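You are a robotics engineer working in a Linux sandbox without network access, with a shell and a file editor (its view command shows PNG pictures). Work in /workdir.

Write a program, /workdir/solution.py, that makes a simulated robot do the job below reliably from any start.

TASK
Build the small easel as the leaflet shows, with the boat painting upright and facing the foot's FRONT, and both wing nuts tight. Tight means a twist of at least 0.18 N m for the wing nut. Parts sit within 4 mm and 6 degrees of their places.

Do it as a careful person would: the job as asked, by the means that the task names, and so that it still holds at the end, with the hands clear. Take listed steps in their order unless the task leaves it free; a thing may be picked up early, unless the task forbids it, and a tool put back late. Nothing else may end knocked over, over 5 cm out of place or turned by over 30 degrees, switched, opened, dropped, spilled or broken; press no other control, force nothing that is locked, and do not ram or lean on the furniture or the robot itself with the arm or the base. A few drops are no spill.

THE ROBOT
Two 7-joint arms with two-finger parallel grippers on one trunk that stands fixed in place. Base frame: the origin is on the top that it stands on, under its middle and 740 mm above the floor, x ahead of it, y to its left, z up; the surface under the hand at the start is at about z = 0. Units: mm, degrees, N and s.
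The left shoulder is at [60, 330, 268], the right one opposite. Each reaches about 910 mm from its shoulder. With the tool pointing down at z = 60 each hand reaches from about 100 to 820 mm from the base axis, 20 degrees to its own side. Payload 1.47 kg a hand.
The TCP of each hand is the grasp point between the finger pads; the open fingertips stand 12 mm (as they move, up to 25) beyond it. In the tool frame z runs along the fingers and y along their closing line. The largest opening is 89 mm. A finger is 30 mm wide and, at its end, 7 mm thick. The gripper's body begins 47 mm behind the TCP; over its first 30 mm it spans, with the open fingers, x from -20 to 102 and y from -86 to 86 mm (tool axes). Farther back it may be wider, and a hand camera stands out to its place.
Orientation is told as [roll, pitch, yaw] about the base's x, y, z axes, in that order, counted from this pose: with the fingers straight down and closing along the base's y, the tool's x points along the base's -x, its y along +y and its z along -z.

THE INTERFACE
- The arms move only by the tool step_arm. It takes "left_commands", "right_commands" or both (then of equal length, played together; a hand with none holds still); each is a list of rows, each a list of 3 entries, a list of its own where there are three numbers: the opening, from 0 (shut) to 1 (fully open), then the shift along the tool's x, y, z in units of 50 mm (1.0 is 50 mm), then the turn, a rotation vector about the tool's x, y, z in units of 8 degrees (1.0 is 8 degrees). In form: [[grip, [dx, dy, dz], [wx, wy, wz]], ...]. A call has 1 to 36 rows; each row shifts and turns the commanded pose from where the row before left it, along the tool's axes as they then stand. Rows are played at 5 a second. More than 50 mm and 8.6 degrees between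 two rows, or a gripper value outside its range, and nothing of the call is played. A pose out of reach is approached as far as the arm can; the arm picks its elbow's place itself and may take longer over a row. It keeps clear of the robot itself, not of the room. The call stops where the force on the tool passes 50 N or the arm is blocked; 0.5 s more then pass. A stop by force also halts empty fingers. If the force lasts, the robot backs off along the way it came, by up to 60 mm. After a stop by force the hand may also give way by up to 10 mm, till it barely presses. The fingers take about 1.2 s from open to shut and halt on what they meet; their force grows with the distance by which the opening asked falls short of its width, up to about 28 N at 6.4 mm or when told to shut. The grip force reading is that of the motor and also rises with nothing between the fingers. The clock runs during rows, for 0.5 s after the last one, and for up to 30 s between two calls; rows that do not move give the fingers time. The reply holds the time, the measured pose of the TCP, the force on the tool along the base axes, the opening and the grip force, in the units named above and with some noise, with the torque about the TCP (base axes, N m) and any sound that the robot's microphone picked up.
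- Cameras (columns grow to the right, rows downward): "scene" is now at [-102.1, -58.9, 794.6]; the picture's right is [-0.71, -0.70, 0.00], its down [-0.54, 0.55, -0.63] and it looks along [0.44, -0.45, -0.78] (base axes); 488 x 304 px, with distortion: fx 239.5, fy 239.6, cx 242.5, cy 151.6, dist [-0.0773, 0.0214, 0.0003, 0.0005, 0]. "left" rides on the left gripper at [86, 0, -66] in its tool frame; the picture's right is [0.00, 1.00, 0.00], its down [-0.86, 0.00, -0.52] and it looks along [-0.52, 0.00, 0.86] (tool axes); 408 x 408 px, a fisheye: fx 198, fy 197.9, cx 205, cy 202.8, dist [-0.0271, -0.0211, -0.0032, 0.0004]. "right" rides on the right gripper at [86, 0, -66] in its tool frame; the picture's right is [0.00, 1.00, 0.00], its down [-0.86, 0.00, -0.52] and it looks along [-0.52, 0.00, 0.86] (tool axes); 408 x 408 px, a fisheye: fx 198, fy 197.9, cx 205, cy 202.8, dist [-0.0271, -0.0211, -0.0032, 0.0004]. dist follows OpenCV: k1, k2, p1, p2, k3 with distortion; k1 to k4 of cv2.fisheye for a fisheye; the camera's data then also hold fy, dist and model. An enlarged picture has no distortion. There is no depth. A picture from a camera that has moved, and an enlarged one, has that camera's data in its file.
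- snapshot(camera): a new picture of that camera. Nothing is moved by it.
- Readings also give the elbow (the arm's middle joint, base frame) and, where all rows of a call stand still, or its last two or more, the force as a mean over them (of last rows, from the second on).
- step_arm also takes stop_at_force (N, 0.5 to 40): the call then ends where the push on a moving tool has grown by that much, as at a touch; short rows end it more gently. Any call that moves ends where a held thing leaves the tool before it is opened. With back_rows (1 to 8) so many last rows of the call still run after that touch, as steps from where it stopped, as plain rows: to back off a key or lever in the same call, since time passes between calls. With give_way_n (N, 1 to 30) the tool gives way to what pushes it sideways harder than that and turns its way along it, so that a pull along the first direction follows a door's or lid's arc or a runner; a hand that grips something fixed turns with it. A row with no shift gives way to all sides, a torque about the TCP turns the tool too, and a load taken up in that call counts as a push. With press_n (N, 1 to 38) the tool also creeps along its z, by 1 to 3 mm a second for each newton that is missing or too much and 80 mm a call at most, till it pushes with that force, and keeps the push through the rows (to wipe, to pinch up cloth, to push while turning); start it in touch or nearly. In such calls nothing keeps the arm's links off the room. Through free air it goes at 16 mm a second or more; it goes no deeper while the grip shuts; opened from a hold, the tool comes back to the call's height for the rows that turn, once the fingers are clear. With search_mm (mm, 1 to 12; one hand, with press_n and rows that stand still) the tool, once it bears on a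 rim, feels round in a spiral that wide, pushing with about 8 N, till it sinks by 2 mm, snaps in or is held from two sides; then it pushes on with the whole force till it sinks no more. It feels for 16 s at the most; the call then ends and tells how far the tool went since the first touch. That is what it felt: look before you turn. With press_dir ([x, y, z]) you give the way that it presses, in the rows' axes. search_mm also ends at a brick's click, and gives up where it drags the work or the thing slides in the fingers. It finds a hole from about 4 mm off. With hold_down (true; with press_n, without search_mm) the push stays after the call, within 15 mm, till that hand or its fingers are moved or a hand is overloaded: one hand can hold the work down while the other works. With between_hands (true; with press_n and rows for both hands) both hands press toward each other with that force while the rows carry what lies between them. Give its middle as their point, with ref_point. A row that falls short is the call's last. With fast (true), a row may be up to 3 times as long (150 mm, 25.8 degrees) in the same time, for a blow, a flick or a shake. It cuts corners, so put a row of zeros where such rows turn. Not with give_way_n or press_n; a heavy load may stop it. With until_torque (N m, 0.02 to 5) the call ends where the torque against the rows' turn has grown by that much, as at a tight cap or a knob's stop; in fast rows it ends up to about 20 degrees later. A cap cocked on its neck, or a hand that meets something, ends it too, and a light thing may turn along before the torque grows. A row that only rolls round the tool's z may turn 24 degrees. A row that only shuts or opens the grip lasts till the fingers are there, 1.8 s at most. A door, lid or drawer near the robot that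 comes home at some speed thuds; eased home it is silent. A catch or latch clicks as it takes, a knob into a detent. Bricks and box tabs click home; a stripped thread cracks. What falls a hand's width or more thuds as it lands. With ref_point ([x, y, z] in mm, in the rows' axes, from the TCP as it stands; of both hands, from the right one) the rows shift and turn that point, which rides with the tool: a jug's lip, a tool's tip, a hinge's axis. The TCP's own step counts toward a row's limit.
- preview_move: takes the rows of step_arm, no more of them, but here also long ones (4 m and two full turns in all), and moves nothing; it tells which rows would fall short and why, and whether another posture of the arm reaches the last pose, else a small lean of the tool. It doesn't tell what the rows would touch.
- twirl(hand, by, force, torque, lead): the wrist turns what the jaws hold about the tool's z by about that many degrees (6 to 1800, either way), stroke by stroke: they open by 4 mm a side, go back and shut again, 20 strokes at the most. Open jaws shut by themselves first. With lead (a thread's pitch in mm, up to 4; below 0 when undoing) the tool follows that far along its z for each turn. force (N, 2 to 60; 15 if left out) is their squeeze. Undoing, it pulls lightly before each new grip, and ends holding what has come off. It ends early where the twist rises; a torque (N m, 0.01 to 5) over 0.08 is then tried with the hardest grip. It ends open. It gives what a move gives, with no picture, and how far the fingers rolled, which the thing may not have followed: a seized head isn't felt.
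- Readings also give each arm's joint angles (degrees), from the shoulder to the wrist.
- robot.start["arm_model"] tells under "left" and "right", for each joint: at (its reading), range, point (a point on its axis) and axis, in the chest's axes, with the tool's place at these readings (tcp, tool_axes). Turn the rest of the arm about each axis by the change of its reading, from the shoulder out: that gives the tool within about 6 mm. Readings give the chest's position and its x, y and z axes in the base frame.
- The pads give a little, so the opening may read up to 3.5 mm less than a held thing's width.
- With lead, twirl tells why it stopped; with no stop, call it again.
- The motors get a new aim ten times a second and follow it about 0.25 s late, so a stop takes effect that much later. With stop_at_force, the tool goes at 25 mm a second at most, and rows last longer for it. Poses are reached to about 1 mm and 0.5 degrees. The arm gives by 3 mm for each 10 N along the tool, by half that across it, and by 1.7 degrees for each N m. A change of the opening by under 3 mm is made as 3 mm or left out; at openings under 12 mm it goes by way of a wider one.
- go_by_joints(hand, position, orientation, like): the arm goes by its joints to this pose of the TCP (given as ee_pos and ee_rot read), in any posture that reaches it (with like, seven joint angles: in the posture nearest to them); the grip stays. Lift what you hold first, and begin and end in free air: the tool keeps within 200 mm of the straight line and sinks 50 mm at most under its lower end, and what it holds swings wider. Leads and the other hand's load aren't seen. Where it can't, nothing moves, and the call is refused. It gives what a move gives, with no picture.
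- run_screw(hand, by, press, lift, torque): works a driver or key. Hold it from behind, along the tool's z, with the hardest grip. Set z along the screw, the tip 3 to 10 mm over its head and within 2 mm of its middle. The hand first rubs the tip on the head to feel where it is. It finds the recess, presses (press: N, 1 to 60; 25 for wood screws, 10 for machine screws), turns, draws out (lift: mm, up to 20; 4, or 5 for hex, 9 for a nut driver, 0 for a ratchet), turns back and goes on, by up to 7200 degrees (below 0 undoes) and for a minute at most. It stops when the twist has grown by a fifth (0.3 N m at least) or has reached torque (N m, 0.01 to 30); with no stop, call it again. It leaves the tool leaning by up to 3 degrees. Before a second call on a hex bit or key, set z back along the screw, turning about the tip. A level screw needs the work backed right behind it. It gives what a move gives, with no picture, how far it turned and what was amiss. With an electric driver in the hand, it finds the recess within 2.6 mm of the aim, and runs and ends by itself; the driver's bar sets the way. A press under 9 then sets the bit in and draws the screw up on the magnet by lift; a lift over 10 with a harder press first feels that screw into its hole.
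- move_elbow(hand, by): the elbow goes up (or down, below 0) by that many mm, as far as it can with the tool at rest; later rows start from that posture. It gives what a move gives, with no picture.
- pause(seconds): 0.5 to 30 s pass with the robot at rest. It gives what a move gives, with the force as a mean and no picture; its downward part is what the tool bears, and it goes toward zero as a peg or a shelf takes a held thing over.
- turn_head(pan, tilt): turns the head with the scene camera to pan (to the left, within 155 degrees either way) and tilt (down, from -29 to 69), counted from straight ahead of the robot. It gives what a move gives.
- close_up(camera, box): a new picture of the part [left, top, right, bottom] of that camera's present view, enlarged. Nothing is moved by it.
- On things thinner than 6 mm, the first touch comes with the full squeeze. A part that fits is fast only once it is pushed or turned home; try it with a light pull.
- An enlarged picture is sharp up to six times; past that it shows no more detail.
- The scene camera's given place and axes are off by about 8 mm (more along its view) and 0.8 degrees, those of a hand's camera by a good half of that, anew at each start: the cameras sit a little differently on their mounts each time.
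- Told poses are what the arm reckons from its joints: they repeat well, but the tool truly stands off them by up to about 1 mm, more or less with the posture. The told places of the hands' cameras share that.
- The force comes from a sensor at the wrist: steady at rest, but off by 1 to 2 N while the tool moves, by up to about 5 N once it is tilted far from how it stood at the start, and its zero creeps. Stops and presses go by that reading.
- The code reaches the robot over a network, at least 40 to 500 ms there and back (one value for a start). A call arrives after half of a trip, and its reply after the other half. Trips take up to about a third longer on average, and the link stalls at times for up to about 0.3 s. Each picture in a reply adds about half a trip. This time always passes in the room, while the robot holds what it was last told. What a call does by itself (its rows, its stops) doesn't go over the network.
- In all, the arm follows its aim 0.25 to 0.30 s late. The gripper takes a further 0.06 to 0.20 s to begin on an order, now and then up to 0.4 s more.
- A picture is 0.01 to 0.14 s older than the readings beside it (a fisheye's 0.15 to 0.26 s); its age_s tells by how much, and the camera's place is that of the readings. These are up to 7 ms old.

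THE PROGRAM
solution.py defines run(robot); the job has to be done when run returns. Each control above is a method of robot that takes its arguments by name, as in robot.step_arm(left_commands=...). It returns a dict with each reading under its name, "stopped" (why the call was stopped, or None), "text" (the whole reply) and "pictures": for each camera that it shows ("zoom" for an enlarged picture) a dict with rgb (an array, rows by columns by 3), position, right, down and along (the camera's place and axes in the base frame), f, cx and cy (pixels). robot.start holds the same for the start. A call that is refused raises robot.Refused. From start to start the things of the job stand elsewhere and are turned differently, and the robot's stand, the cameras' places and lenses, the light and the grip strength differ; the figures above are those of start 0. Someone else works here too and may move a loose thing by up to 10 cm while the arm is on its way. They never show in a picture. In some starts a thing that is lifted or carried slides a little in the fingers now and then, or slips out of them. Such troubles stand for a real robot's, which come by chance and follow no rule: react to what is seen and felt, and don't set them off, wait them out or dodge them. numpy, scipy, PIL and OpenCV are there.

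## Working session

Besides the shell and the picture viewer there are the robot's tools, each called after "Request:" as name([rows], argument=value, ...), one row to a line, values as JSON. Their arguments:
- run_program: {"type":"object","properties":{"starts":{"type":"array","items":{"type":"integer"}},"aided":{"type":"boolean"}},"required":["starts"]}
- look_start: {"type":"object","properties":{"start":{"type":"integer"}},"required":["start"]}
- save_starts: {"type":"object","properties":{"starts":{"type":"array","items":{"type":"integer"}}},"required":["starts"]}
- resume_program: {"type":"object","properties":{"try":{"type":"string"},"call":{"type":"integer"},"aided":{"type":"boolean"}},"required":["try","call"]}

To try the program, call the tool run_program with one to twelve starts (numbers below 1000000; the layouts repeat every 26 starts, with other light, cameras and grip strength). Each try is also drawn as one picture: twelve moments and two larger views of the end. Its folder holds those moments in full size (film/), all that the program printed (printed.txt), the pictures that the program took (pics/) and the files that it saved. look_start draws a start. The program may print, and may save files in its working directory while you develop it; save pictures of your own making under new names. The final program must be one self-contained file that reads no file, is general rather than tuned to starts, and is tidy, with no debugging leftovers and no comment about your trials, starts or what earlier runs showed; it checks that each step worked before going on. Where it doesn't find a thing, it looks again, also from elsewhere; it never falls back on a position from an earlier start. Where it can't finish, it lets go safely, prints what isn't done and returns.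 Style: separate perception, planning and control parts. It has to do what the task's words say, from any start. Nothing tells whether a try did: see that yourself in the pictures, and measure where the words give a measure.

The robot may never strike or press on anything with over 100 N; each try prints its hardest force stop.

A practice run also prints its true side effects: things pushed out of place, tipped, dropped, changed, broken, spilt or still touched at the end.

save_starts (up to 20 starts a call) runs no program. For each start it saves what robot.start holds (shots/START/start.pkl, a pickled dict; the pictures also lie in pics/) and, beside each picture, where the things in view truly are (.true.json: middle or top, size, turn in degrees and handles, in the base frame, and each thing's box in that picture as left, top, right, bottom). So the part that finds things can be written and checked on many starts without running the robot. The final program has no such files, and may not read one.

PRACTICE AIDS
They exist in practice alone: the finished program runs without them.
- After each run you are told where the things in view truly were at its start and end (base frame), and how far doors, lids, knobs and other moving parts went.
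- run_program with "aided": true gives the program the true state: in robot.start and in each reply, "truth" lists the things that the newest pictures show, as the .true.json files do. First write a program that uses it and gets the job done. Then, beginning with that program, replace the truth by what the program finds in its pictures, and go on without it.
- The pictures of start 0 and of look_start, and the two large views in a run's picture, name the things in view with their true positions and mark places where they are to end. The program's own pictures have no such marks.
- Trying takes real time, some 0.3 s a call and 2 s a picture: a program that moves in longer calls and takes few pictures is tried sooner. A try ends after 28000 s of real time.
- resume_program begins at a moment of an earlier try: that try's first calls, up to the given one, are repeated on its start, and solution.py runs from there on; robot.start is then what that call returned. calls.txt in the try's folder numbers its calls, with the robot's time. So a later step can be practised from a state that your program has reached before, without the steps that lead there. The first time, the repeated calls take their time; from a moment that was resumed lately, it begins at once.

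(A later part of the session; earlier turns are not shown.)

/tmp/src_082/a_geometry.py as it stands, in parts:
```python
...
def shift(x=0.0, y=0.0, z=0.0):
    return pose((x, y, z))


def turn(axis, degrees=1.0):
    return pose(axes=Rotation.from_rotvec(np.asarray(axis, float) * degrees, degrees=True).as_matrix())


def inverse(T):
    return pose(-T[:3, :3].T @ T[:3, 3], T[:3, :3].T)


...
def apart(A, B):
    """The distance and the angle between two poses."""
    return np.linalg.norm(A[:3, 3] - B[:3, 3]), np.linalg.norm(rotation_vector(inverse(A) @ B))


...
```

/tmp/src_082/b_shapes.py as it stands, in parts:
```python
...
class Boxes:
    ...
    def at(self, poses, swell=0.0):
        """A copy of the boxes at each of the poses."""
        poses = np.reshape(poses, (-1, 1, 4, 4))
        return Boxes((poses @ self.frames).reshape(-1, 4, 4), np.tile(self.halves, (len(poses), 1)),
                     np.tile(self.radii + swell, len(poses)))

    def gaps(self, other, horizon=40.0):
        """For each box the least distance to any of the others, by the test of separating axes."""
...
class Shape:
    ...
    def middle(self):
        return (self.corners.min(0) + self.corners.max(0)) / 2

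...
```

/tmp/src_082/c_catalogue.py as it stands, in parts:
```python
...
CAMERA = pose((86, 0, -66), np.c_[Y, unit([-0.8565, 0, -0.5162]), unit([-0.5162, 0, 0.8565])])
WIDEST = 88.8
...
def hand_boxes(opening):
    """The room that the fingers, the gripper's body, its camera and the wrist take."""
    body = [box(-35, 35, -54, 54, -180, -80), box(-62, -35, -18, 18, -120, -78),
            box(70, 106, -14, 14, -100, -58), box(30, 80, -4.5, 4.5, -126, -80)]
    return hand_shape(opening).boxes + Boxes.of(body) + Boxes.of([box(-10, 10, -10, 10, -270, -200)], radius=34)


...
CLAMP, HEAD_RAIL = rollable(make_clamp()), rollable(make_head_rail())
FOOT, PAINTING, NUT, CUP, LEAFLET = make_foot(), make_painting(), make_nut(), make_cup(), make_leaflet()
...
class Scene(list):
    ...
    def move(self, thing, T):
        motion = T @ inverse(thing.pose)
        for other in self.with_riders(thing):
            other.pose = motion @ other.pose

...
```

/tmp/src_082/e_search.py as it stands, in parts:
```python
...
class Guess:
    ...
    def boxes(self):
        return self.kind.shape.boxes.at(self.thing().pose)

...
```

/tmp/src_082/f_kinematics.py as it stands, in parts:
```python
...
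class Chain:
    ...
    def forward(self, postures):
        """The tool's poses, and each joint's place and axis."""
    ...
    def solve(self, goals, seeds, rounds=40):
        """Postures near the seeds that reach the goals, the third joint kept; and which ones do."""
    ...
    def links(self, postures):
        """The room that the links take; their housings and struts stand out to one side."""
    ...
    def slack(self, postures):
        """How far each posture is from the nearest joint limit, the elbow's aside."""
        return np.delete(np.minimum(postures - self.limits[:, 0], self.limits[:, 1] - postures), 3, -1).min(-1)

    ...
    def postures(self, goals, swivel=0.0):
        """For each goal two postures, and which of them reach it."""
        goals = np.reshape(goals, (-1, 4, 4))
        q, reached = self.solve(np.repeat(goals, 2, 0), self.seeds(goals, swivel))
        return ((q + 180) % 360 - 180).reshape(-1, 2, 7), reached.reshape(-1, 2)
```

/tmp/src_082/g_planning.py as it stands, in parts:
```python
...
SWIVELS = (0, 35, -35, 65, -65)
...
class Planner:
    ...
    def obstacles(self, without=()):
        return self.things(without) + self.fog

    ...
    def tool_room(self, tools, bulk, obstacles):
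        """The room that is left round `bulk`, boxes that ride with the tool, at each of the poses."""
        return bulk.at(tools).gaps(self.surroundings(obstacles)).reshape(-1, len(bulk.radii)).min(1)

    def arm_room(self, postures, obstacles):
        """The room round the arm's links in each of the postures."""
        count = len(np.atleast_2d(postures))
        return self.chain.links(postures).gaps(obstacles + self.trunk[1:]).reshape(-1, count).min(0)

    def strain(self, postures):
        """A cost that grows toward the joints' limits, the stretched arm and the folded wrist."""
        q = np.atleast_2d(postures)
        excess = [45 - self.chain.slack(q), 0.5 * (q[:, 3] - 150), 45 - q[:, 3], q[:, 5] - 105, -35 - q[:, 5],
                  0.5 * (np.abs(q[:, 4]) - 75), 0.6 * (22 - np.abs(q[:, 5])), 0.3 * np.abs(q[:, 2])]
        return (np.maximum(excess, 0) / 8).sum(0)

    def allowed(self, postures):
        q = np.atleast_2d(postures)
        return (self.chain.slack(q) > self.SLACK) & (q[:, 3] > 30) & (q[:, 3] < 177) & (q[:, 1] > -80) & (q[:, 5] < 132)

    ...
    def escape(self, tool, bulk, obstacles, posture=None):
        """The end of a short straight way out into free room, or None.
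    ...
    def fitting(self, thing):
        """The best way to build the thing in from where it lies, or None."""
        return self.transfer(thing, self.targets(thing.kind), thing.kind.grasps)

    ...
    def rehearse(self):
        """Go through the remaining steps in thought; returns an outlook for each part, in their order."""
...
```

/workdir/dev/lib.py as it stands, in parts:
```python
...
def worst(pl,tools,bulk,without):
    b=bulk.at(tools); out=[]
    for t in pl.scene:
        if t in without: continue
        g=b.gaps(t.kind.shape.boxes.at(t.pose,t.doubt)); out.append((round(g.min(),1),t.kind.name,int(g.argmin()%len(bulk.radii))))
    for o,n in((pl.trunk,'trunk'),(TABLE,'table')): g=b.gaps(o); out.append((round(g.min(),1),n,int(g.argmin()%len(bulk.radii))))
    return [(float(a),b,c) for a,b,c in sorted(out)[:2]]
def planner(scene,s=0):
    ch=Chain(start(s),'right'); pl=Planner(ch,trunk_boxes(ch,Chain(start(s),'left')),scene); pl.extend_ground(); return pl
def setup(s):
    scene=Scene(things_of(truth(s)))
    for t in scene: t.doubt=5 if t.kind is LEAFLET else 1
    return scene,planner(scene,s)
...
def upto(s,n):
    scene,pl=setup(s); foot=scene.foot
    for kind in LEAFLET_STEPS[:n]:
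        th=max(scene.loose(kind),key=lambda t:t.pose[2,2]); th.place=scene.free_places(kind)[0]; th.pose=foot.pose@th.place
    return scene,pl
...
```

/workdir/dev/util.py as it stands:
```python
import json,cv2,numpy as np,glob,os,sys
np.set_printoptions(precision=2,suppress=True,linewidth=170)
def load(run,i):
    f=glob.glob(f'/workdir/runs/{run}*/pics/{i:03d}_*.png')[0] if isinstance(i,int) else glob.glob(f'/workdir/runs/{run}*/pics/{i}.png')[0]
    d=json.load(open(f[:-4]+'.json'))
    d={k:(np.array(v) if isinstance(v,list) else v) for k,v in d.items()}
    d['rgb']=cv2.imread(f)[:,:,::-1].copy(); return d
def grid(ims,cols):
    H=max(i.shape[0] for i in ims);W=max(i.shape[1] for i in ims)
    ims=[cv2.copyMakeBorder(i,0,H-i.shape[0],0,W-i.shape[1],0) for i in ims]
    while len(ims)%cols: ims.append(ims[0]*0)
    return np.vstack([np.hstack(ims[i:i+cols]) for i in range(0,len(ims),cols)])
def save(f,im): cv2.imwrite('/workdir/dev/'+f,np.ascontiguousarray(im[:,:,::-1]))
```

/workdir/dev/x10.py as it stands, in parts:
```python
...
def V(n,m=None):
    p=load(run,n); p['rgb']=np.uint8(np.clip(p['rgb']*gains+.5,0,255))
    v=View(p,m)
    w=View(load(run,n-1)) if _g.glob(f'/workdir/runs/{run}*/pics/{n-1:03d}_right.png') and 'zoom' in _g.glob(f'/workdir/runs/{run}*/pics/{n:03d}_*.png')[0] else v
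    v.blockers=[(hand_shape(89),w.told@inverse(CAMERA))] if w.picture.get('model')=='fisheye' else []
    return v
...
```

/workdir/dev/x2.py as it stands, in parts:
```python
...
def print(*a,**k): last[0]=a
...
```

```bash
cd /workdir/dev; cat > x12.py <<'E'
exec(open('x10.py').read().split('if __name__')[0])
mount,T=pickle.load(open('/tmp/m285.pkl','rb'))
A=shift(512.7,-193.5,-.6)@turn(Z,130.7)
scene,pl=upto(25,3)
foot=scene.foot; scene.move(foot,A)
for t in scene:
    if t.place is not None: t.doubt=.5
    if t.kind is CLAMP: t.pose=shift(151-t.middle[0],175-t.middle[1])@t.pose
def TT(n):
    t=V(n).told@inverse(CAMERA); t[:3,:3]=Rotation.from_matrix(t[:3,:3]).as_matrix(); return t
t0=TT(366); t1=TT(373)
ob=pl.obstacles([])
bulk=hand_boxes(26)
def detail(q):
    L=pl.chain.links(q); out=[]
    for t in scene:
        g=L.gaps(t.kind.shape.boxes.at(t.pose)); out.append((round(float(g.min()),1),t.kind.name,int(g.argmin())))
    return sorted(out)[0]
for n in (340,352,355,361,366,373,380,391):
  t=TT(n); print(n,t[:3,3].round(),t[:3,2].round(2))
  for sw in SWIVELS:
    Q,ok=pl.chain.postures(t,sw)
    for q in Q[0][ok[0]]:
        if pl.chain.slack(q)>0: print('    ',sw,q.round(),pl.allowed(q),pl.arm_room(q,ob).round(1),pl.strain(q).round(1),detail(q))
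E
python x12.py
```

```text
340 [ 558. -347.   32.] [ 0.41  0.4  -0.82]
     0 [  -7.   20.    0.  131.   81.   27. -125.] [ True] [40.] [0.4] (40.0, 'back rail', 0)
     0 [ -24.   37.    0.  115. -111.  -35.   52.] [ True] [36.3] [2.3] (40.0, 'back rail', 0)
     35 [ -40.   24.   35.  133.   68.   15. -119.] [ True] [40.] [1.8] (40.0, 'back rail', 0)
     35 [ -49.   43.   35.  107. -157.  -23.   90.] [ True] [40.] [9.8] (40.0, 'back rail', 0)
     -35 [  26.   25.  -35.  131.   89.   38. -126.] [ True] [40.] [2.2] (40.0, 'back rail', 0)
     -35 [  6.  43. -35. 117. -92. -53.  44.] [ True] [29.6] [5.] (34.6, 'leaflet', 6)
     65 [-63.  55.  65. 110. 137. -26. 153.] [ True] [20.6] [9.2] (25.6, 'leaflet', 5)
     -65 [  52.   42.  -65.  131.  100.   59. -125.] [ True] [40.] [4.] (40.0, 'back rail', 0)
     -65 [ 29.  65. -65. 115. -74. -79.  48.] [ True] [33.2] [11.7] (38.2, 'leaflet', 6)
352 [ 517. -153.  158.] [-0.62 -0.54 -0.57]
     0 [ 28.  65.   0.  36. -14. 133. -18.] [False] [40.] [4.7] (40.0, 'back rail', 0)
     35 [ 18.  69.  35.  32. -39. 139.  -7.] [False] [40.] [7.9] (40.0, 'back rail', 0)
     -35 [ 39.  68. -35.  36.   8. 132. -30.] [False] [40.] [5.9] (40.0, 'back rail', 0)
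     65 [ 14.  76.  65.  28. -63. 146.  -2.] [False] [36.2] [11.4] (36.7, 'upright', 4)
     -65 [ 45.  76. -65.  34.  30. 136. -40.] [False] [40.] [8.2] (40.0, 'back rail', 0)
355 [ 491. -123.  166.] [-0.62 -0.54 -0.57]
     0 [ 31.  60.   0.  43. -11. 131. -13.] [ True] [40.] [3.6] (40.0, 'back rail', 0)
     35 [ 18.  64.  35.  41. -32. 136.  -1.] [False] [40.] [6.2] (40.0, 'back rail', 0)
     -35 [ 44.  64. -35.  43.  10. 131. -26.] [ True] [40.] [4.9] (40.0, 'back rail', 0)
     65 [ 12.  73.  65.  37. -53. 144.   8.] [False] [40.] [9.7] (40.0, 'back rail', 0)
     -65 [ 52.  73. -65.  41.  30. 136. -38.] [False] [40.] [7.1] (40.0, 'back rail', 0)
361 [ 489. -121.  123.] [-0.62 -0.54 -0.57]
     0 [ 31.  61.   0.  49. -10. 125. -11.] [ True] [40.] [2.5] (40.0, 'back rail', 0)
     35 [ 16.  65.  35.  47. -32. 130.   2.] [ True] [40.] [4.5] (40.0, 'back rail', 0)
     -35 [ 46.  65. -35.  49.  11. 125. -25.] [ True] [40.] [3.8] (40.0, 'back rail', 0)
     65 [  9.  75.  65.  44. -53. 139.  11.] [False] [26.1] [7.6] (26.6, 'upright', 4)
     -65 [ 55.  75. -65.  47.  32. 130. -37.] [ True] [40.] [5.9] (40.0, 'back rail', 0)
366 [ 502. -110.  135.] [-0.62 -0.54 -0.57]
373 [ 741. -463.   79.] [ 0. -0. -1.]
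     0 [-11.  56.   0.  57.  -0.  67. 144.] [ True] [30.3] [1.7] (35.3, 'leaflet', 1)
     35 [-28.  61.  35.  56. -32.  71. 157.] [ True] [15.9] [4.7] (20.9, 'leaflet', 1)
     -35 [  6.  61. -35.  56.  32.  71. 131.] [ True] [40.] [1.4] (40.0, 'back rail', 0)
     65 [-38.  72.  65.  54. -61.  82. 165.] [False] [-16.7] [6.8] (-11.7, 'leaflet', 3)
     -65 [ 16.  72. -65.  54.  61.  82. 123.] [ True] [40.] [2.4] (40.0, 'back rail', 0)
380 [ 741. -463.   23.] [ 0. -0. -1.]
     0 [-11.  60.   0.  59.  -0.  61. 144.] [ True] [24.2] [1.7] (29.2, 'leaflet', 1)
     35 [-29.  65.  35.  58. -35.  66. 158.] [ True] [4.3] [4.8] (9.3, 'leaflet', 3)
     -35 [  7.  65. -35.  58.  35.  66. 130.] [ True] [40.] [1.3] (40.0, 'back rail', 0)
     65 [-39.  77.  65.  55. -65.  77. 166.] [False] [-34.] [6.9] (-29.0, 'leaflet', 3)
     -65 [ 17.  77. -65.  55.  65.  77. 122.] [ True] [40.] [3.] (40.0, 'back rail', 0)
391 [ 578. -114.  299.] [-0. -0. -1.]
     0 [  23.   17.    0.   84.   -0.   79. -108.] [ True] [40.] [0.] (40.0, 'back rail', 0)
     35 [  -5.   20.   35.   84.  -11.   80. -101.] [ True] [40.] [1.3] (40.0, 'back rail', 0)
     -35 [  51.   20.  -35.   84.   11.   80. -115.] [ True] [40.] [1.3] (40.0, 'back rail', 0)
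     65 [-25.  30.  65.  83. -27.  84. -91.] [ True] [40.] [2.4] (40.0, 'back rail', 0)
     -65 [  70.   30.  -65.   83.   27.   84. -125.] [ True] [40.] [2.4] (40.0, 'back rail', 0)
```

```bash
cd /workdir/dev; cat > x13.py <<'E'
exec(open('x12.py').read().split('for n in (340')[0])
t361=TT(361); q361=pl.chain.postures(t361)[0][0,0]
print('q361',q361.round())
for op in (24,26,28):
  bulk=hand_boxes(op)
  print('escape',op,[None if e is None else (e[:3,3]-t361[:3,3]).round() for e in (pl.escape(t361,bulk,ob),pl.escape(t361,bulk,ob,q361))])
print('moved',(inverse(t361)@t0)[:3,3].round(1), apart(t361,t0))
for d in (0,5,10,15,20,25,30):
    q,ok=pl.chain.solve(t361@shift(z=-d),q361); print(d,q.round(),ok,pl.allowed(q),pl.tool_room(t361@shift(z=-d),bulk,ob).round(1))
q0,ok=pl.chain.solve(t0@shift(z=1.5),q361); print(q0.round(),ok)
q0=q0[0]
for sw in (0,-35):
  q1=pl.chain.postures(t1,sw)[0][0,0]
  way=pl.way(q0,q1,bulk,ob)
  if way is None: print(' none'); continue
  dep,posts,arr=way
  print('  dep',(dep[:3,3]-t0[:3,3]).round(1),[p.round() for p in posts])
  a=pl.chain.solve(dep,q0)[0][0]
  for b in posts:
    print('   pieces',int(np.max(np.abs(b - a) / [35, 30, 35, 35, 60, 50, 100])) + 1)
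    for qq in np.linspace(a,b,13):
        tt=pl.chain.forward(qq)[0][0]
        print('     ',tt[:3,3].round(),detail(qq),worst(pl,tt,bulk,[]))
    a=b
E
python x13.py; cat aid.py | head -80; cat go_on.py | head -40; cat build.py
```

```text
q361 [ 31.  61.   0.  49. -10. 125. -11.]
escape 24 [array([  0.,   0., 165.]), None]
escape 26 [array([  0.,   0., 165.]), None]
escape 28 [array([  0.,   0., 165.]), None]
moved [ -0.4  -0.1 -20.6] (np.float64(20.557381296984126), np.float64(0.027634325705902983))
0 [[ 31.  61.   0.  49. -10. 125. -11.]] [ True] [ True] [3.4]
5 [[ 31.  62.   0.  45. -10. 127. -11.]] [ True] [ True] [3.4]
10 [[ 31.  65.   0.  41. -10. 129. -12.]] [ True] [ True] [3.4]
15 [[ 31.  68.   0.  35. -11. 132. -12.]] [ True] [ True] [3.5]
20 [[ 32.  73.   0.  24. -11. 137. -13.]] [False] [False] [3.9]
25 [[ 32.  77.   0.  16. -12. 140. -14.]] [False] [False] [8.]
30 [[ 32.  68.   0.  32. -10. 133. -12.]] [False] [False] [12.1]
[[ 32.  72.   0.  26. -11. 136. -13.]] [ True]
  dep [-0.9 -0.8 -0.9] [array([ 19.,  62.,   0.,  46.,  -1., 100.,  74.]), array([-11.,  56.,   0.,  57.,  -0.,  67., 144.])]
   pieces 1
      [ 501. -111.  134.] (40.0, 'back rail', 0) [(3.5, 'upright', 0), (40.0, 'back rail', 0)]
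      [ 511. -113.  127.] (40.0, 'back rail', 0) [(8.9, 'upright', 0), (40.0, 'back rail', 0)]
      [ 520. -116.  121.] (40.0, 'back rail', 0) [(14.9, 'upright', 0), (40.0, 'back rail', 0)]
      [ 529. -118.  115.] (40.0, 'back rail', 0) [(22.4, 'upright', 0), (37.5, 'foot', 4)]
      [ 539. -120.  109.] (40.0, 'back rail', 0) [(30.7, 'upright', 0), (37.7, 'foot', 4)]
      [ 548. -122.  104.] (40.0, 'back rail', 0) [(39.4, 'foot', 4), (39.4, 'upright', 0)]
      [ 558. -125.   99.] (40.0, 'back rail', 0) [(35.5, 'foot', 4), (40.0, 'back rail', 0)]
      [ 568. -127.   95.] (40.0, 'back rail', 0) [(36.0, 'foot', 4), (40.0, 'back rail', 0)]
      [ 577. -130.   91.] (40.0, 'back rail', 0) [(36.3, 'foot', 4), (40.0, 'back rail', 0)]
      [ 587. -133.   87.] (40.0, 'back rail', 0) [(37.0, 'foot', 4), (40.0, 'back rail', 0)]
      [ 596. -136.   83.] (40.0, 'back rail', 0) [(37.2, 'foot', 0), (40.0, 'back rail', 0)]
      [ 606. -139.   81.] (40.0, 'back rail', 0) [(29.1, 'foot', 4), (40.0, 'back rail', 0)]
      [ 616. -143.   78.] (40.0, 'back rail', 0) [(29.1, 'foot', 4), (40.0, 'back rail', 0)]
   pieces 1
      [ 616. -143.   78.] (40.0, 'back rail', 0) [(29.1, 'foot', 4), (40.0, 'back rail', 0)]
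      [ 632. -164.   76.] (40.0, 'back rail', 0) [(26.3, 'foot', 4), (40.0, 'back rail', 0)]
      [ 648. -187.   74.] (40.0, 'back rail', 0) [(24.4, 'foot', 4), (40.0, 'back rail', 0)]
      [ 662. -211.   73.] (40.0, 'back rail', 0) [(25.8, 'foot', 0), (39.0, 'upright', 3)]
      [ 676. -235.   72.] (40.0, 'back rail', 0) [(33.0, 'foot', 0), (40.0, 'back rail', 0)]
      [ 688. -261.   71.] (40.0, 'back rail', 0) [(40.0, 'back rail', 0), (40.0, 'canvas clamp', 0)]
      [ 700. -288.   71.] (40.0, 'back rail', 0) [(40.0, 'back rail', 0), (40.0, 'canvas clamp', 0)]
      [ 710. -315.   71.] (40.0, 'back rail', 0) [(40.0, 'back rail', 0), (40.0, 'canvas clamp', 0)]
      [ 719. -343.   72.] (40.0, 'back rail', 0) [(40.0, 'back rail', 0), (40.0, 'canvas clamp', 0)]
      [ 727. -372.   73.] (40.0, 'back rail', 0) [(40.0, 'back rail', 0), (40.0, 'canvas clamp', 0)]
      [ 733. -402.   74.] (40.0, 'back rail', 0) [(29.6, 'ledge', 4), (40.0, 'back rail', 0)]
      [ 738. -433.   76.] (40.0, 'back rail', 0) [(28.8, 'ledge', 4), (40.0, 'back rail', 0)]
      [ 741. -463.   79.] (35.3, 'leaflet', 1) [(31.8, 'ledge', 0), (40.0, 'back rail', 0)]
  dep [-0.9 -0.8 -0.9] [array([ 14.,  53., -35.,  49.,  27.,  84., 143.]), array([  6.,  61., -35.,  56.,  32.,  71., 131.])]
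   pieces 2
      [ 501. -111.  134.] (40.0, 'back rail', 0) [(3.5, 'upright', 0), (40.0, 'back rail', 0)]
      [ 519. -120.  130.] (40.0, 'back rail', 0) [(14.4, 'upright', 4), (40.0, 'back rail', 0)]
      [ 539. -130.  127.] (40.0, 'back rail', 0) [(27.4, 'upright', 4), (40.0, 'back rail', 0)]
      [ 559. -141.  125.] (40.0, 'back rail', 0) [(40.0, 'back rail', 0), (40.0, 'canvas clamp', 0)]
      [ 579. -154.  125.] (40.0, 'back rail', 0) [(31.5, 'upright', 3), (40.0, 'back rail', 0)]
      [ 600. -169.  127.] (40.0, 'back rail', 0) [(26.8, 'upright', 3), (40.0, 'back rail', 0)]
      [ 622. -187.  131.] (40.0, 'back rail', 0) [(26.2, 'upright', 3), (40.0, 'back rail', 0)]
      [ 644. -207.  136.] (40.0, 'back rail', 0) [(27.8, 'upright', 3), (40.0, 'back rail', 0)]
      [ 665. -230.  144.] (40.0, 'back rail', 0) [(36.5, 'upright', 3), (40.0, 'back rail', 0)]
      [ 686. -255.  154.] (40.0, 'back rail', 0) [(40.0, 'back rail', 0), (40.0, 'canvas clamp', 0)]
      [ 707. -284.  166.] (40.0, 'back rail', 0) [(40.0, 'back rail', 0), (40.0, 'canvas clamp', 0)]
      [ 725. -316.  181.] (40.0, 'back rail', 0) [(40.0, 'back rail', 0), (40.0, 'canvas clamp', 0)]
      [ 742. -352.  199.] (40.0, 'back rail', 0) [(40.0, 'back rail', 0), (40.0, 'canvas clamp', 0)]
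   pieces 1
      [ 742. -352.  199.] (40.0, 'back rail', 0) [(40.0, 'back rail', 0), (40.0, 'canvas clamp', 0)]
      [ 743. -360.  189.] (40.0, 'back rail', 0) [(40.0, 'back rail', 0), (40.0, 'canvas clamp', 0)]
      [ 745. -369.  179.] (40.0, 'back rail', 0) [(40.0, 'back rail', 0), (40.0, 'canvas clamp', 0)]
      [ 746. -378.  169.] (40.0, 'back rail', 0) [(40.0, 'back rail', 0), (40.0, 'canvas clamp', 0)]
      [ 746. -387.  159.] (40.0, 'back rail', 0) [(40.0, 'back rail', 0), (40.0, 'canvas clamp', 0)]
      [ 747. -397.  149.] (40.0, 'back rail', 0) [(40.0, 'back rail', 0), (40.0, 'canvas clamp', 0)]
      [ 747. -406.  139.] (40.0, 'back rail', 0) [(40.0, 'back rail', 0), (40.0, 'canvas clamp', 0)]
      [ 747. -415.  129.] (40.0, 'back rail', 0) [(40.0, 'back rail', 0), (40.0, 'canvas clamp', 0)]
      [ 746. -425.  119.] (40.0, 'back rail', 0) [(40.0, 'back rail', 0), (40.0, 'canvas clamp', 0)]
      [ 745. -434.  109.] (40.0, 'back rail', 0) [(40.0, 'back rail', 0), (40.0, 'canvas clamp', 0)]
      [ 744. -444.   99.] (40.0, 'back rail', 0) [(40.0, 'back rail', 0), (40.0, 'canvas clamp', 0)]
      [ 743. -454.   89.] (40.0, 'back rail', 0) [(40.0, 'back rail', 0), (40.0, 'canvas clamp', 0)]
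      [ 741. -463.   79.] (40.0, 'back rail', 0) [(31.8, 'ledge', 0), (40.0, 'back rail', 0)]

NAMES={'canvas clamp':CLAMP,'canvas holder':HOLDER,'dipper cup':CUP,'easel foot':FOOT,'easel ledge':LEDGE,'easel upright':UPRIGHT,'head rail':HEAD_RAIL,'leaflet':LEAFLET,'notched back rail':RAIL,'small boat painting':PAINTING,'wing nut':NUT}
def things_of(tr):
    out=[]
    for t in tr:
        k=NAMES.get(t['name'])
        if k is None: continue
        x,y,z=t['centre']
        if k is LEAFLET: out.append(Thing(k,shift(x,y)@turn(Z,t['yaw']),5)); continue
        T=k.resting(x,y,t['yaw']+90*(k is UPRIGHT),1 if (k is NUT and t['tilt']>45) else 0)
        if k is PAINTING: T=raised(T,8)
        out.append(Thing(k,T,1.5))
    return out
np.set_printoptions(precision=2,suppress=True,linewidth=170)
_n=[0]
import builtins
def out(*a,**k):
    k.pop('flush',None)
    with open('log.txt','a') as f: builtins.print(*a,file=f,**k)
def print(*a,**k):
    out(*a,**k)
    if str(a[0] if a else '').startswith(('Setback','Not done','The easel')): builtins.print(f'[{_calls[0]}]',*a,**k)
def draw(view,items,k=1.5,others=()):
    im=cv2.resize(view.rgb,None,fx=k,fy=k,interpolation=cv2.INTER_CUBIC)
    for sh,T in items:
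        sc=EdgeScan(view,sh,T,T,2,others)
        if sc.count:
            for p,o in zip(sc.pixels,sc.outline): cv2.circle(im,tuple(np.round((p*k+(k-1)/2)*8).astype(int)),7,(0,255,0) if o else (0,128,255),-1,cv2.LINE_AA,3)
    return im
KINDS=[FOOT,RAIL,UPRIGHT,LEDGE,PAINTING,CLAMP,HEAD_RAIL,NUT,CUP,HOLDER,LEAFLET]
DUMP=True; RESUME=None; _B=[None]; _calls=[0]
class Spy:
    def __init__(s,r): s._r=r; s.start=r.start; s.Refused=r.Refused
    def __getattr__(s,k):
        f=getattr(s._r,k)
        def g(**a):
            try: return f(**a)
            finally: _calls[0]+=1
        return g
def checkpoint():
    import pickle
    b=_B[0]
    if b is None: return
    d=dict(things=[(KINDS.index(t.kind),t.pose,t.doubt,None if t.place is None else [i for i,P in enumerate(t.kind.places) if P is t.place][0]) for t in b.scene],
      mount=b.arm.mount,grip=b.arm.grip,held=None if b.held is None else b.scene.index(b.held),hold=None if b.hold is None else vars(b.hold),
      extra={k:v for k,v in vars(b).items() if isinstance(v,(np.ndarray,float,int))},table=b.planner.ground,gains=b.arm.gains,lens={k:v for k,v in b.arm.lens.picture.items() if k!='rgb'})
    with open('ck.pkl','ab') as f: pickle.dump((_calls[0],d),f)
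def restore(robot,d):
    robot.start['pictures']={'right':dict(d['lens'],rgb=np.zeros((408,408,3),np.uint8)),'left':dict(d['lens'],rgb=np.zeros((408,408,3),np.uint8))}
    b=Builder(robot); _B[0]=b
    b.scene+=[Thing(KINDS[k],T,dd,None if p is None else KINDS[k].places[p]) for k,T,dd,p in d['things']]
    b.arm.gains=d.get('gains',np.ones(3)); b.arm.mount,b.arm.grip=d['mount'],d['grip']; vars(b).update(d['extra'])
    if d['table'] is not None: b.planner.ground=d['table']
    if d['held'] is not None: b.held,b.hold=b.scene[d['held']],Grasp(**d['hold'])
    return b
def note(tag,*a):
    checkpoint(); out(f'[{_calls[0]}]',end=' ')
    if len(a)>1 and isinstance(a[1],Fit):
        th,fit,views=a[:3]; P=a[3] if len(a)>3 else pose(th.middle); sh=a[4] if len(a)>4 else th.kind.shape
        _n[0]+=1
        out(f'{tag}#{_n[0]}',th.kind.name,'sup %.2f n %d'%(fit.support,fit.points),pose_twist(inverse(P)@fit.pose@inverse(th.pose)@P),flush=True)
        if tag in('hold','SLID') and DUMP:
            for t in _B[0].arm.readings.get('truth',[]):
                if NAMES.get(t['name']) is th.kind and np.linalg.norm(t['centre']-th.middle)<20: print('    truth-fit',(t['centre']-apply(fit.pose,th.kind.shape.middle))@P[:3,:3])
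        if DUMP:
            import pickle; pickle.dump(dict(kind=KINDS.index(th.kind),guess=th.pose,fit=fit.pose,pivot=P,views=[(v.picture,v.mount,v.blockers[0][1] if v.blockers else None) for v in views],opening=_B[0].arm.opening),open(f'n{_n[0]:03d}_{tag}.pkl','wb'))
        ims=[draw(v,[(sh,fit.pose)]) for v in views[:4]]
        if ims: cv2.imwrite(f'n{_n[0]:03d}_{tag}.jpg',np.hstack(ims)[:,:,::-1])
    else: out(tag,*[round(float(x),2) if isinstance(x,(float,np.floating)) else x for x in a],flush=True)
def aided_setup(robot):
    """both arms up, left parked, things from the truth"""
    robot=Spy(robot)
    if RESUME:
        import pickle,base64; _calls[0],d=pickle.loads(base64.b64decode(RESUME)); return restore(robot,d)
    b=_B[0]=Builder(robot); L=Arm(robot,'left'); tr={}
    def add(r):
        for t in r.get('truth',[]): tr[(t['name'],round(t['centre'][0]/10),round(t['centre'][1]/10))]=t
    add(robot.start)
    L.glide(raised(L.tool,50)); L.swing(PARKED)
    b.arm.readings=L.readings; b.arm.glide(raised(b.arm.tool,50))
_run=run
def run(robot):
    global Builder
    b=aided_setup(robot); Builder=lambda r:b
    _run(robot)
import sys,glob,re
# build.py [extra files...]: dev build;  build.py final: without DEV lines
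final=sys.argv[1:]==['final']
s=''.join(open(f).read() for f in sorted(glob.glob('/workdir/dev/src/*.py')))
if final: s=''.join(l for l in s.splitlines(True) if not l.rstrip().endswith('# DEV'))
else:
    s+=open('/workdir/dev/aid.py').read()
    if '@' in sys.argv:
        import pickle,base64
        i=sys.argv.index('@'); run,call=sys.argv[i+1],int(sys.argv[i+2]); del sys.argv[i:]
        f=open(glob.glob(f'/workdir/runs/{run}*/ck.pkl')[0],'rb'); best=None
        while f.peek(1):
            c,d=pickle.load(f)
            if c<=call: best=(c,d)
        print('checkpoint',best[0]); s+='RESUME=%r\n'%base64.b64encode(pickle.dumps((call,best[1]))).decode()
    for f in sys.argv[1:]: s+='\n'+open('/workdir/dev/'+f).read()
open('/workdir/solution.py','w').write(s); compile(s,'s','exec'); print(len(s.splitlines()),'lines')
```

```bash
cd /workdir; cat > solution.py <<'E'
import numpy as np
def run(robot):
    def show(tag, r):
        print(tag, np.round(r['right_ee_pos'], 1), np.round(r['right_joint angles']), round(r['right_gripper_width'], 1), r.get('stopped'))
        return r
    r = show('start', robot.start)
    g = r['right_gripper_width'] / 89
    r = show('back 40', robot.step_arm(right_commands=[[g, [0, 0, -40 / 150], [0, 0, 0]]] * 3, stop_at_force=4))
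    print(r['text'][:900])
    show('pause', robot.pause(seconds=0.5))
    show('forth 20', robot.step_arm(right_commands=[[g, [0, 0, 10 / 50], [0, 0, 0]]] * 2))
    show('pause', robot.pause(seconds=0.5))
E
```

```text
(no output)
```

Request:
resume_program(try="082_start285", call=322)

```text
start 285: the program ran to its end; ended at 546 s after 4 calls; force stops 0; side effects: none; picture: runs/083_start285/film.png
truly, at the start (base frame, mm): easel foot middle [511.0, -196.0, 22.0], turned 130.0 degrees; notched back rail middle [348.0, 20.0, 13.0], turned -141.0 degrees; easel upright middle [556.0, -348.0, 7.0], turned 134.0 degrees; dipper cup middle [148.0, 90.0, 16.0], turned -78.0 degrees; easel upright middle [664.0, -362.0, 7.0], turned 143.0 degrees; dipper cup middle [101.0, -121.0, 16.0], turned -40.0 degrees; easel ledge middle [755.0, -455.0, 11.0], turned -155.0 degrees; small boat painting middle [257.0, -143.0, 68.0], turned 147.0 degrees; canvas clamp middle [421.0, -89.0, 11.0], turned -135.0 degrees; head rail middle [401.0, -17.0, 6.0], turned -136.0 degrees; wing nut middle [306.0, 116.0, 11.0], turned -161.0 degrees; wing nut middle [253.0, 38.0, 11.0], turned -140.0 degrees; leaflet middle [382.0, -549.0, 133.0], turned 143.0 degrees; canvas holder middle [257.0, -143.0, 15.0], turned 147.0 degrees
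truly, at the end (base frame, mm): easel foot middle [513.0, -194.0, 22.0], turned 131.0 degrees; notched back rail middle [471.0, -229.0, 17.0], turned 131.0 degrees; easel upright middle [471.0, -138.0, 125.0], turned 131.0 degrees; dipper cup middle [148.0, 90.0, 16.0], turned -78.0 degrees; easel upright middle [562.0, -244.0, 125.0], turned -49.0 degrees; dipper cup middle [101.0, -121.0, 16.0], turned -40.0 degrees; easel ledge middle [755.0, -455.0, 11.0], turned -155.0 degrees; small boat painting middle [257.0, -143.0, 68.0], turned 147.0 degrees; canvas clamp middle [151.0, 175.0, 11.0], turned 180.0 degrees; head rail middle [401.0, -17.0, 6.0], turned -136.0 degrees; wing nut middle [306.0, 116.0, 11.0], turned -161.0 degrees; wing nut middle [253.0, 38.0, 11.0], turned -140.0 degrees; canvas holder middle [257.0, -143.0, 15.0], turned 147.0 degrees; leaflet middle [382.0, -549.0, 133.0], turned 143.0 degrees
start [ 488.9 -121.2  122.6] [ 31.  60.   0.  49. -10. 124. -11.] 28.1 None
back 40 [ 501.3 -110.   134.9] [ 32.  73.  -4.  24.  -8. 137. -14.] 28.1 None
time: 542.7
left_ee_pos: [318.7, 451.2, 464.4]
left_ee_rot: [0.0, 0.0, -179.9]
left_contact_force: [-0.2, 0.3, 0.0]
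left_ft_torque: [-0.07, -0.02, 0.01]
left_gripper_width: 88.8
left_finger_force: 0.1
left_joint angles: [-24.0, -30.0, -0.7, 105.1, -0.3, 105.0, -24.6]
left_elbow: [-33.1, 289.0, 547.9]
right_ee_pos: [501.3, -110.0, 134.9]
right_ee_rot: [0.3, -54.8, -139.4]
right_contact_force: [-0.5, -0.1, 0.4]
right_ft_torque: [0.03, -0.06, 0.01]
right_gripper_width: 28.1
right_finger_force: 0.1
right_joint angles: [32.4, 73.2, -3.9, 23.8, -8.3, 136.7, -14.5]
right_elbow: [310.8, -175.2, 302.1]
right hand out of reach, approached as far as the arm can: row 2 (row 2: the arm is stretched; short by 6.0 mm and 0.0 degrees)
right joints allow a turn about the tool's z of: [200.0, -170.0]
chest position: [0.1, 0.1, 268.1]
chest axes: [[1.0, 0.0, 0.0], [0.0, 1.0, 0.0], [0.0, 0.0, 1.0]]
head pan
pause [ 500.9 -110.3  134.6] [ 32.  73.  -4.  24.  -8. 137. -14.] 28.1 None
forth 20 [ 488.9 -121.6  123.2] [ 32.  61.  -2.  49.  -8. 125. -12.] 28.1 None
pause [ 488.9 -121.5  123. ] [ 32.  60.  -2.  49.  -8. 124. -12.] 28.1 None
```

```bash
cd /workdir; cp /tmp/final_082.py solution.py; ls runs | tail -3; cat runs/083*/printed.txt
```

```text
082_start294
082_start295
083_start285
start [ 488.9 -121.2  122.6] [ 31.  60.   0.  49. -10. 124. -11.] 28.1 None
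back 40 [ 501.3 -110.   134.9] [ 32.  73.  -4.  24.  -8. 137. -14.] 28.1 None
time: 542.7
left_ee_pos: [318.7, 451.2, 464.4]
left_ee_rot: [0.0, 0.0, -179.9]
left_contact_force: [-0.2, 0.3, 0.0]
left_ft_torque: [-0.07, -0.02, 0.01]
left_gripper_width: 88.8
left_finger_force: 0.1
left_joint angles: [-24.0, -30.0, -0.7, 105.1, -0.3, 105.0, -24.6]
left_elbow: [-33.1, 289.0, 547.9]
right_ee_pos: [501.3, -110.0, 134.9]
right_ee_rot: [0.3, -54.8, -139.4]
right_contact_force: [-0.5, -0.1, 0.4]
right_ft_torque: [0.03, -0.06, 0.01]
right_gripper_width: 28.1
right_finger_force: 0.1
right_joint angles: [32.4, 73.2, -3.9, 23.8, -8.3, 136.7, -14.5]
right_elbow: [310.8, -175.2, 302.1]
right hand out of reach, approached as far as the arm can: row 2 (row 2: the arm is stretched; short by 6.0 mm and 0.0 degrees)
right joints allow a turn about the tool's z of: [200.0, -170.0]
chest position: [0.1, 0.1, 268.1]
chest axes: [[1.0, 0.0, 0.0], [0.0, 1.0, 0.0], [0.0, 0.0, 1.0]]
head pan
pause [ 500.9 -110.3  134.6] [ 32.  73.  -4.  24.  -8. 137. -14.] 28.1 None
forth 20 [ 488.9 -121.6  123.2] [ 32.  61.  -2.  49.  -8. 125. -12.] 28.1 None
pause [ 488.9 -121.5  123. ] [ 32.  60.  -2.  49.  -8. 124. -12.] 28.1 None
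```

```bash
cd /workdir/dev; cat src/d_vision.py | sed -n 95,258p; grep -n "class Scene" -A62 src/c_catalogue.py; cat ed.py; ls ../runs/*/k*_inspect.pkl | tail -30
```

```text
        local = apply(to_camera, edges[:, :3])
        keep &= (local[:, 2] > 5) & view.within(view.pixels(local))
        keep[keep] = ~shape.hides(edges[keep, :3], eye)
        keep[keep] = view.clear(apply(T, edges[keep, :3]), others)
        self.view, self.count = view, int(keep.sum())
        if not self.count:
            return
        edges, local, self.outline = edges[keep], local[keep], outline[keep]
        self.points, self.pixels = edges[:, :3], view.pixels(local)
        slope = np.stack([view.pixels(local + 0.01 * axis) - self.pixels for axis in np.eye(3)], -1) / 0.01
        along = unit(np.einsum('nij,nj->ni', slope, edges[:, 3:6] @ to_camera[:3, :3].T))
        normals = np.c_[-along[:, 1], along[:, 0]]
        across = np.einsum('ni,nij->nj', normals, slope)
        outward = np.sum(across * ((edges[:, 6:9] + edges[:, 9:12]) @ to_camera[:3, :3].T), 1)
        flip = np.where(outward < 0, -1.0, 1.0)[:, None]
        self.normals, self.scale = normals * flip, np.linalg.norm(across, axis=1)
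        across = unit(across * flip) @ (inverse(pivot) @ view.camera)[:3, :3].T
        self.jacobian = np.c_[across, np.radians(np.cross(apply(inverse(pivot) @ T, self.points), across))]
        self._read(along, int(np.clip(np.ceil(reach * np.median(self.scale)), 3, 70)))
        self.warm = edges[:, 13] > 0
        sides = np.where(self.outline[:, None], self.inner, np.minimum(self.inner, self.outer))
        self.contrast *= np.where(self.warm[:, None], 0.15 + 0.85 * sides, 1)

    def _read(self, along, half):
        k = self.STEPS
        offsets = np.arange(-(half + 2) * k, (half + 2) * k + 1) / k
        lines = self.pixels[:, None] + offsets[:, None] * self.normals[:, None]
        colours = sum(self.view.sample(lines + side * along[:, None]) for side in (-1.5, 0, 1.5)) / 3
        profile = tones(colours)
        self.steepness = np.linalg.norm(colours[:, 3 * k:-k] - colours[:, k:-3 * k], axis=2)
        self.offsets = offsets[2 * k:-2 * k]
        self.inner, self.outer = warmth(profile[:, :-4 * k]), warmth(profile[:, 4 * k:])
        change = profile[:, 3 * k:-k] - profile[:, k:-3 * k]
        self.contrast = np.linalg.norm(change, axis=2) * self.view.within(lines[:, 2 * k:-2 * k], 1)

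    def votes(self, twists, blur):
        """How well the picture bears out each small motion of the shape."""
        merit = np.clip((self.contrast - 0.02) / 0.16, 0, 1)
        merit += 0.7 * (self.outline & self.warm)[:, None] * np.clip(self.inner - self.outer, 0, 1)
        width = max(blur * np.median(self.scale) * self.STEPS, 1)
        merit = cv2.dilate(merit.astype(np.float32), np.ones((1, int(width) | 1), np.uint8))
        merit = cv2.GaussianBlur(merit, (int(4 * width) | 1, 1), 0.7 * width)
        merit[:, [0, -1]] = 0
        moved = (twists @ (self.jacobian * self.scale[:, None] * self.STEPS).T).round().astype(int)
        columns = np.clip(moved + merit.shape[1] // 2, 0, merit.shape[1] - 1)
        return merit[np.arange(self.count), columns].sum(1)

    def nearest(self, spread):
        """For each point the likeliest edge: how many mm off it lies, and how far to trust it."""
        c = self.contrast
        peak = np.zeros_like(c, bool)
        peak[:, 1:-1] = (c[:, 1:-1] >= c[:, :-2]) & (c[:, 1:-1] > c[:, 2:])
        width = np.maximum(spread * self.scale, 1.2)[:, None]
        merit = peak * np.clip(c - 0.02, 0, 0.25) * np.exp(-0.5 * (self.offsets / width) ** 2)
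        rows, best = np.arange(self.count), np.clip(merit.argmax(1), 2, c.shape[1] - 3)
        trust = np.clip((c[rows, best] - 0.025) / 0.07, 0, 1) * (merit.max(1) > 1e-4)
        best += np.argmax([self.steepness[rows, best + d] for d in (-1, 0, 1)], 0) - 1
        before, at, after = (self.steepness[rows, best + d] for d in (-1, 0, 1))
        fine = np.clip(0.5 * (before - after) / np.minimum(before - 2 * at + after, -1e-9), -1, 1)
        return (self.offsets[best] + fine / self.STEPS) / self.scale, trust


@dataclass
class Fit:
    """A fitted pose; `support` is the share of the outline in view that the pictures bear out, `merit` how sharply."""

    pose: np.ndarray
    support: float = 0.0
    merit: float = 0.0
    points: int = 0
    information: np.ndarray = None


def fit_shape(shape, guess, views, spread, pivot=None, others=()):
    """Fit a shape's pose to the views.

    `spread` tells how far off the guess may be: three shifts and three turns in the axes of
    `pivot`, which is by default the shape's middle with the base's axes.
    """
    pivot = pose(apply(guess, shape.middle)) if pivot is None else pivot
    spread = np.asarray(spread, float)
    levers = np.linalg.norm(np.cross(apply(inverse(pivot) @ guess, shape.corners)[:, None], np.eye(3)), axis=2).max(0)
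    sway = np.hypot(spread[:3].max(), 0.7 * np.max(np.radians(spread[3:]) * levers))
    twist = np.zeros(6)
    chance = np.random.default_rng(0)

    def scans(reach):
        moved = pivot @ twist_pose(twist)
        found = [EdgeScan(view, shape, moved @ inverse(pivot) @ guess, pose(moved[:3, 3], pivot[:3, :3]), reach, others)
                 for view in views]
        return [scan for scan in found if scan.count]

    share = 1.0
    while sway * share > 0.5:
        trials = chance.normal(size=(700, 6)) * spread * share
        trials[0] = 0
        found = scans(3 * sway * share)
        if not found:
            return Fit(guess)
        votes = sum(scan.votes(trials, 0.22 * sway * share) for scan in found) / sum(scan.count for scan in found)
        twist += trials[np.argmax(votes - 0.003 * np.sum(((twist + trials) / spread) ** 2, 1))]
        share *= 0.45
    for width in (1.2, 0.8, 0.6, 0.45, 0.45):
        found = scans(2.5 * width)
        if not found:
            return Fit(guess)
        misses, trust = np.concatenate([scan.nearest(width) for scan in found], 1)
        scale, outline, jacobian = (np.concatenate([getattr(scan, name) for scan in found])
                                    for name in ('scale', 'outline', 'jacobian'))
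        noise = np.hypot(0.5, 0.9 / scale)
        weight = trust / (1 + (misses / np.maximum(width, 0.8 / scale)) ** 2) ** 2 / noise ** 2
        weight *= min(1, 100 / len(scale))
        # Blur makes a whole outline look wider or narrower, which must not be taken for distance.
        swell = 0.4 * outline / scale
        shared = weight * swell / np.sqrt(1 + weight @ swell ** 2)
        weighted = jacobian.T * weight - np.outer(jacobian.T @ shared, shared)
        information = weighted @ jacobian
        twist += np.linalg.solve(information + np.diag(spread ** -2), weighted @ misses - twist / spread ** 2)
    agrees = (np.abs(misses) < np.maximum(0.7, 1.2 / scale)) & (trust > 0.2)
    return Fit(pivot @ twist_pose(twist) @ inverse(pivot) @ guess,
               agrees[outline].sum() / max(outline.sum(), 12), np.mean(trust / (1 + (2 * misses / noise) ** 2)),
               int(agrees.sum()), information)


def evidence(shape, T, views, others):
    """For a shape in this pose, how many points of its edges show in the views, less those that should but do not."""
    total = 0.0
    for scan in (EdgeScan(view, shape, T, T, 1, others) for view in views):
        if scan.count:
            near = np.abs(scan.offsets) <= np.maximum(0.6 * scan.scale, 1)[:, None]
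            total += np.log(np.clip((scan.contrast * near).max(1) / 0.065, 1 / np.e, np.e)).sum()
    return total


def calibrate(shape, guess, groups):
    """How the hand's camera sits on its mount, from groups of views of one thing; and the thing's pose."""
    pivot = pose(apply(guess, shape.middle))
    arm_error = np.diag([0.3] * 3 + [0.1] * 3) ** 2
    state = np.zeros(12)

    def unpack(values):
        return twist_pose(values[:6]), pivot @ twist_pose(values[6:]) @ inverse(pivot) @ guess

    def misses(values):
        mount, T = unpack(values)
        parts = [values[:6] / [4, 4, 4, 0.6, 0.6, 0.6], [(T[2, 3] / 0.7)], T[2, :2] / 0.003]
        for view, fit, weight in fits:
            seen = view.camera @ inverse(view.told @ mount) @ T
            parts.append(weight @ pose_twist(inverse(pivot) @ seen @ inverse(fit.pose) @ pivot))
        return np.concatenate(parts)

    for spread in ([7, 7, 5, 0.6, 0.6, 2], [2, 2, 2, 0.5, 0.5, 0.5], [0.9, 0.9, 0.9, 0.3, 0.3, 0.3]):
        mount, T = unpack(state)
        fits = []
        for views in groups:
            for view in views:
                view.mount = mount
            fit = fit_shape(shape, T, views, spread, pivot)
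            if fit.support > 0.55:
                doubt = np.linalg.inv(fit.information + 1e-3 * np.eye(6)) + arm_error
                fits.append((views[0], fit, np.linalg.cholesky(np.linalg.inv(doubt)).T))
        state = least_squares(misses, state, loss='soft_l1').x
    print('calib', len(fits), state.round(2), np.abs(misses(state)[9:]).reshape(-1, 6).max(1).round(1), [round(f.support, 2) for _, f, _ in fits])  # DEV
    return unpack(state) if len(fits) >= 3 else None
327:class Scene(list):
328-    """The things on the table."""
329-
330-    def of_kind(self, kind):
331-        return [thing for thing in self if thing.kind is kind]
332-
333-    def loose(self, kind):
334-        return [thing for thing in self.of_kind(kind) if thing.place is None]
335-
336-    def built(self, kind):
337-        return [thing for thing in self.of_kind(kind) if thing.place is not None]
338-
339-    @property
340-    def foot(self):
341-        return self.of_kind(FOOT)[0]
342-
343-    def free_places(self, kind):
344-        return [place for place in kind.places if not any(thing.place is place for thing in self)]
345-
346-    def steps_left(self):
347-        return [kind for kind in dict.fromkeys(LEAFLET_STEPS) for _ in self.free_places(kind)]
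348-
349-    def missing(self):
350-        return [kind for kind in dict.fromkeys(INVENTORY) if len(self.of_kind(kind)) < INVENTORY.count(kind)]
351-
352-    def with_riders(self, thing):
353-        """The thing and whatever moves along with it."""
354-        return [other for other in self if other is thing or (thing.kind is FOOT and other.place is not None)]
355-
356-    def move(self, thing, T):
357-        motion = T @ inverse(thing.pose)
358-        for other in self.with_riders(thing):
359-            other.pose = motion @ other.pose
360-
361-    def copy(self):
362-        return Scene(replace(thing) for thing in self)
363-
364-    def around(self, *things):
365-        """The (shape, pose) pairs of all but these things."""
366-        return [(other.kind.shape, other.pose) for other in self if other not in things]
def sub(f,a,b,n=1):
    f='/workdir/dev/'+f; s=open(f).read(); assert a in s,(f,a); open(f,'w').write(s.replace(a,b,n))
def cut(f,a,b,new):
    f='/workdir/dev/'+f; s=open(f).read(); i=s.index(a); j=s.index(b,i) if b else len(s); open(f,'w').write(s[:i]+new+s[j:])
A,B,C,D,E,F,G,H,I,J='src/a_geometry.py src/b_shapes.py src/c_catalogue.py src/d_vision.py src/e_search.py src/f_kinematics.py src/g_planning.py src/h_control.py src/i_worker.py src/j_job.py'.split()
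../runs/076_start244/k0597_inspect.pkl
../runs/076_start244/k0661_inspect.pkl
../runs/076_start244/k0912_inspect.pkl
../runs/076_start244/k1003_inspect.pkl
../runs/076_start245/k0623_inspect.pkl
../runs/076_start245/k0833_inspect.pkl
../runs/076_start246/k0850_inspect.pkl
../runs/076_start247/k0355_inspect.pkl
../runs/076_start247/k0862_inspect.pkl
../runs/076_start249/k0772_inspect.pkl
../runs/076_start249/k0874_inspect.pkl
../runs/076_start250/k0501_inspect.pkl
../runs/076_start250/k0676_inspect.pkl
../runs/076_start250/k0890_inspect.pkl
../runs/076_start252/k0545_inspect.pkl
../runs/076_start252/k0760_inspect.pkl
../runs/076_start254/k0777_inspect.pkl
../runs/076_start257/k0782_inspect.pkl
../runs/078_start260/k0599_inspect.pkl
../runs/078_start260/k0781_inspect.pkl
../runs/078_start260/k0882_inspect.pkl
../runs/078_start270/k0784_inspect.pkl
../runs/080_start275/k0776_inspect.pkl
../runs/080_start275/k0909_inspect.pkl
../runs/080_start275/k1001_inspect.pkl
../runs/081_start282/k0561_inspect.pkl
../runs/081_start282/k0665_inspect.pkl
../runs/081_start282/k0878_inspect.pkl
../runs/081_start282/k1064_inspect.pkl
../runs/081_start282/k1154_inspect.pkl
```

```bash
cd /workdir/dev; cat > x14.py <<'E'
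exec(open('lib.py').read())
import sys
for s in range(int(sys.argv[1]),26,2):
    scene,pl=setup(s); t0=time.time(); res=[]
    for thing,o in pl.rehearse().items():
        tr=o.planner.fitting(o.double)
        if tr is None: continue
        tool=tr.target@tr.grasp.tool
        q=pl.chain.solve(tool,tr.entry)[0][0]
        ob=o.planner.obstacles([o.double])+thing.kind.shape.boxes.at(tr.target,.5)
        op=hand_boxes(round(min(tr.grasp.width+(42 if thing.kind is NUT else 8),WIDEST)))
        if o.planner.escape(tool,op,ob,q) is None:
            back=max(d for d in range(0,45,5) if d==0 or pl.chain.solve(tool@shift(z=-d),q)[1][0])
            res.append((thing.kind.name,round(float(tr.cost),1),back))
    print(s,res,round(time.time()-t0),flush=True)
E
(timeout 200 python x14.py 0 > /tmp/a0 2>&1 &) ; (timeout 200 python x14.py 1 > /tmp/a1 2>&1 &) ; sleep 1; echo started
```

```text
started
```

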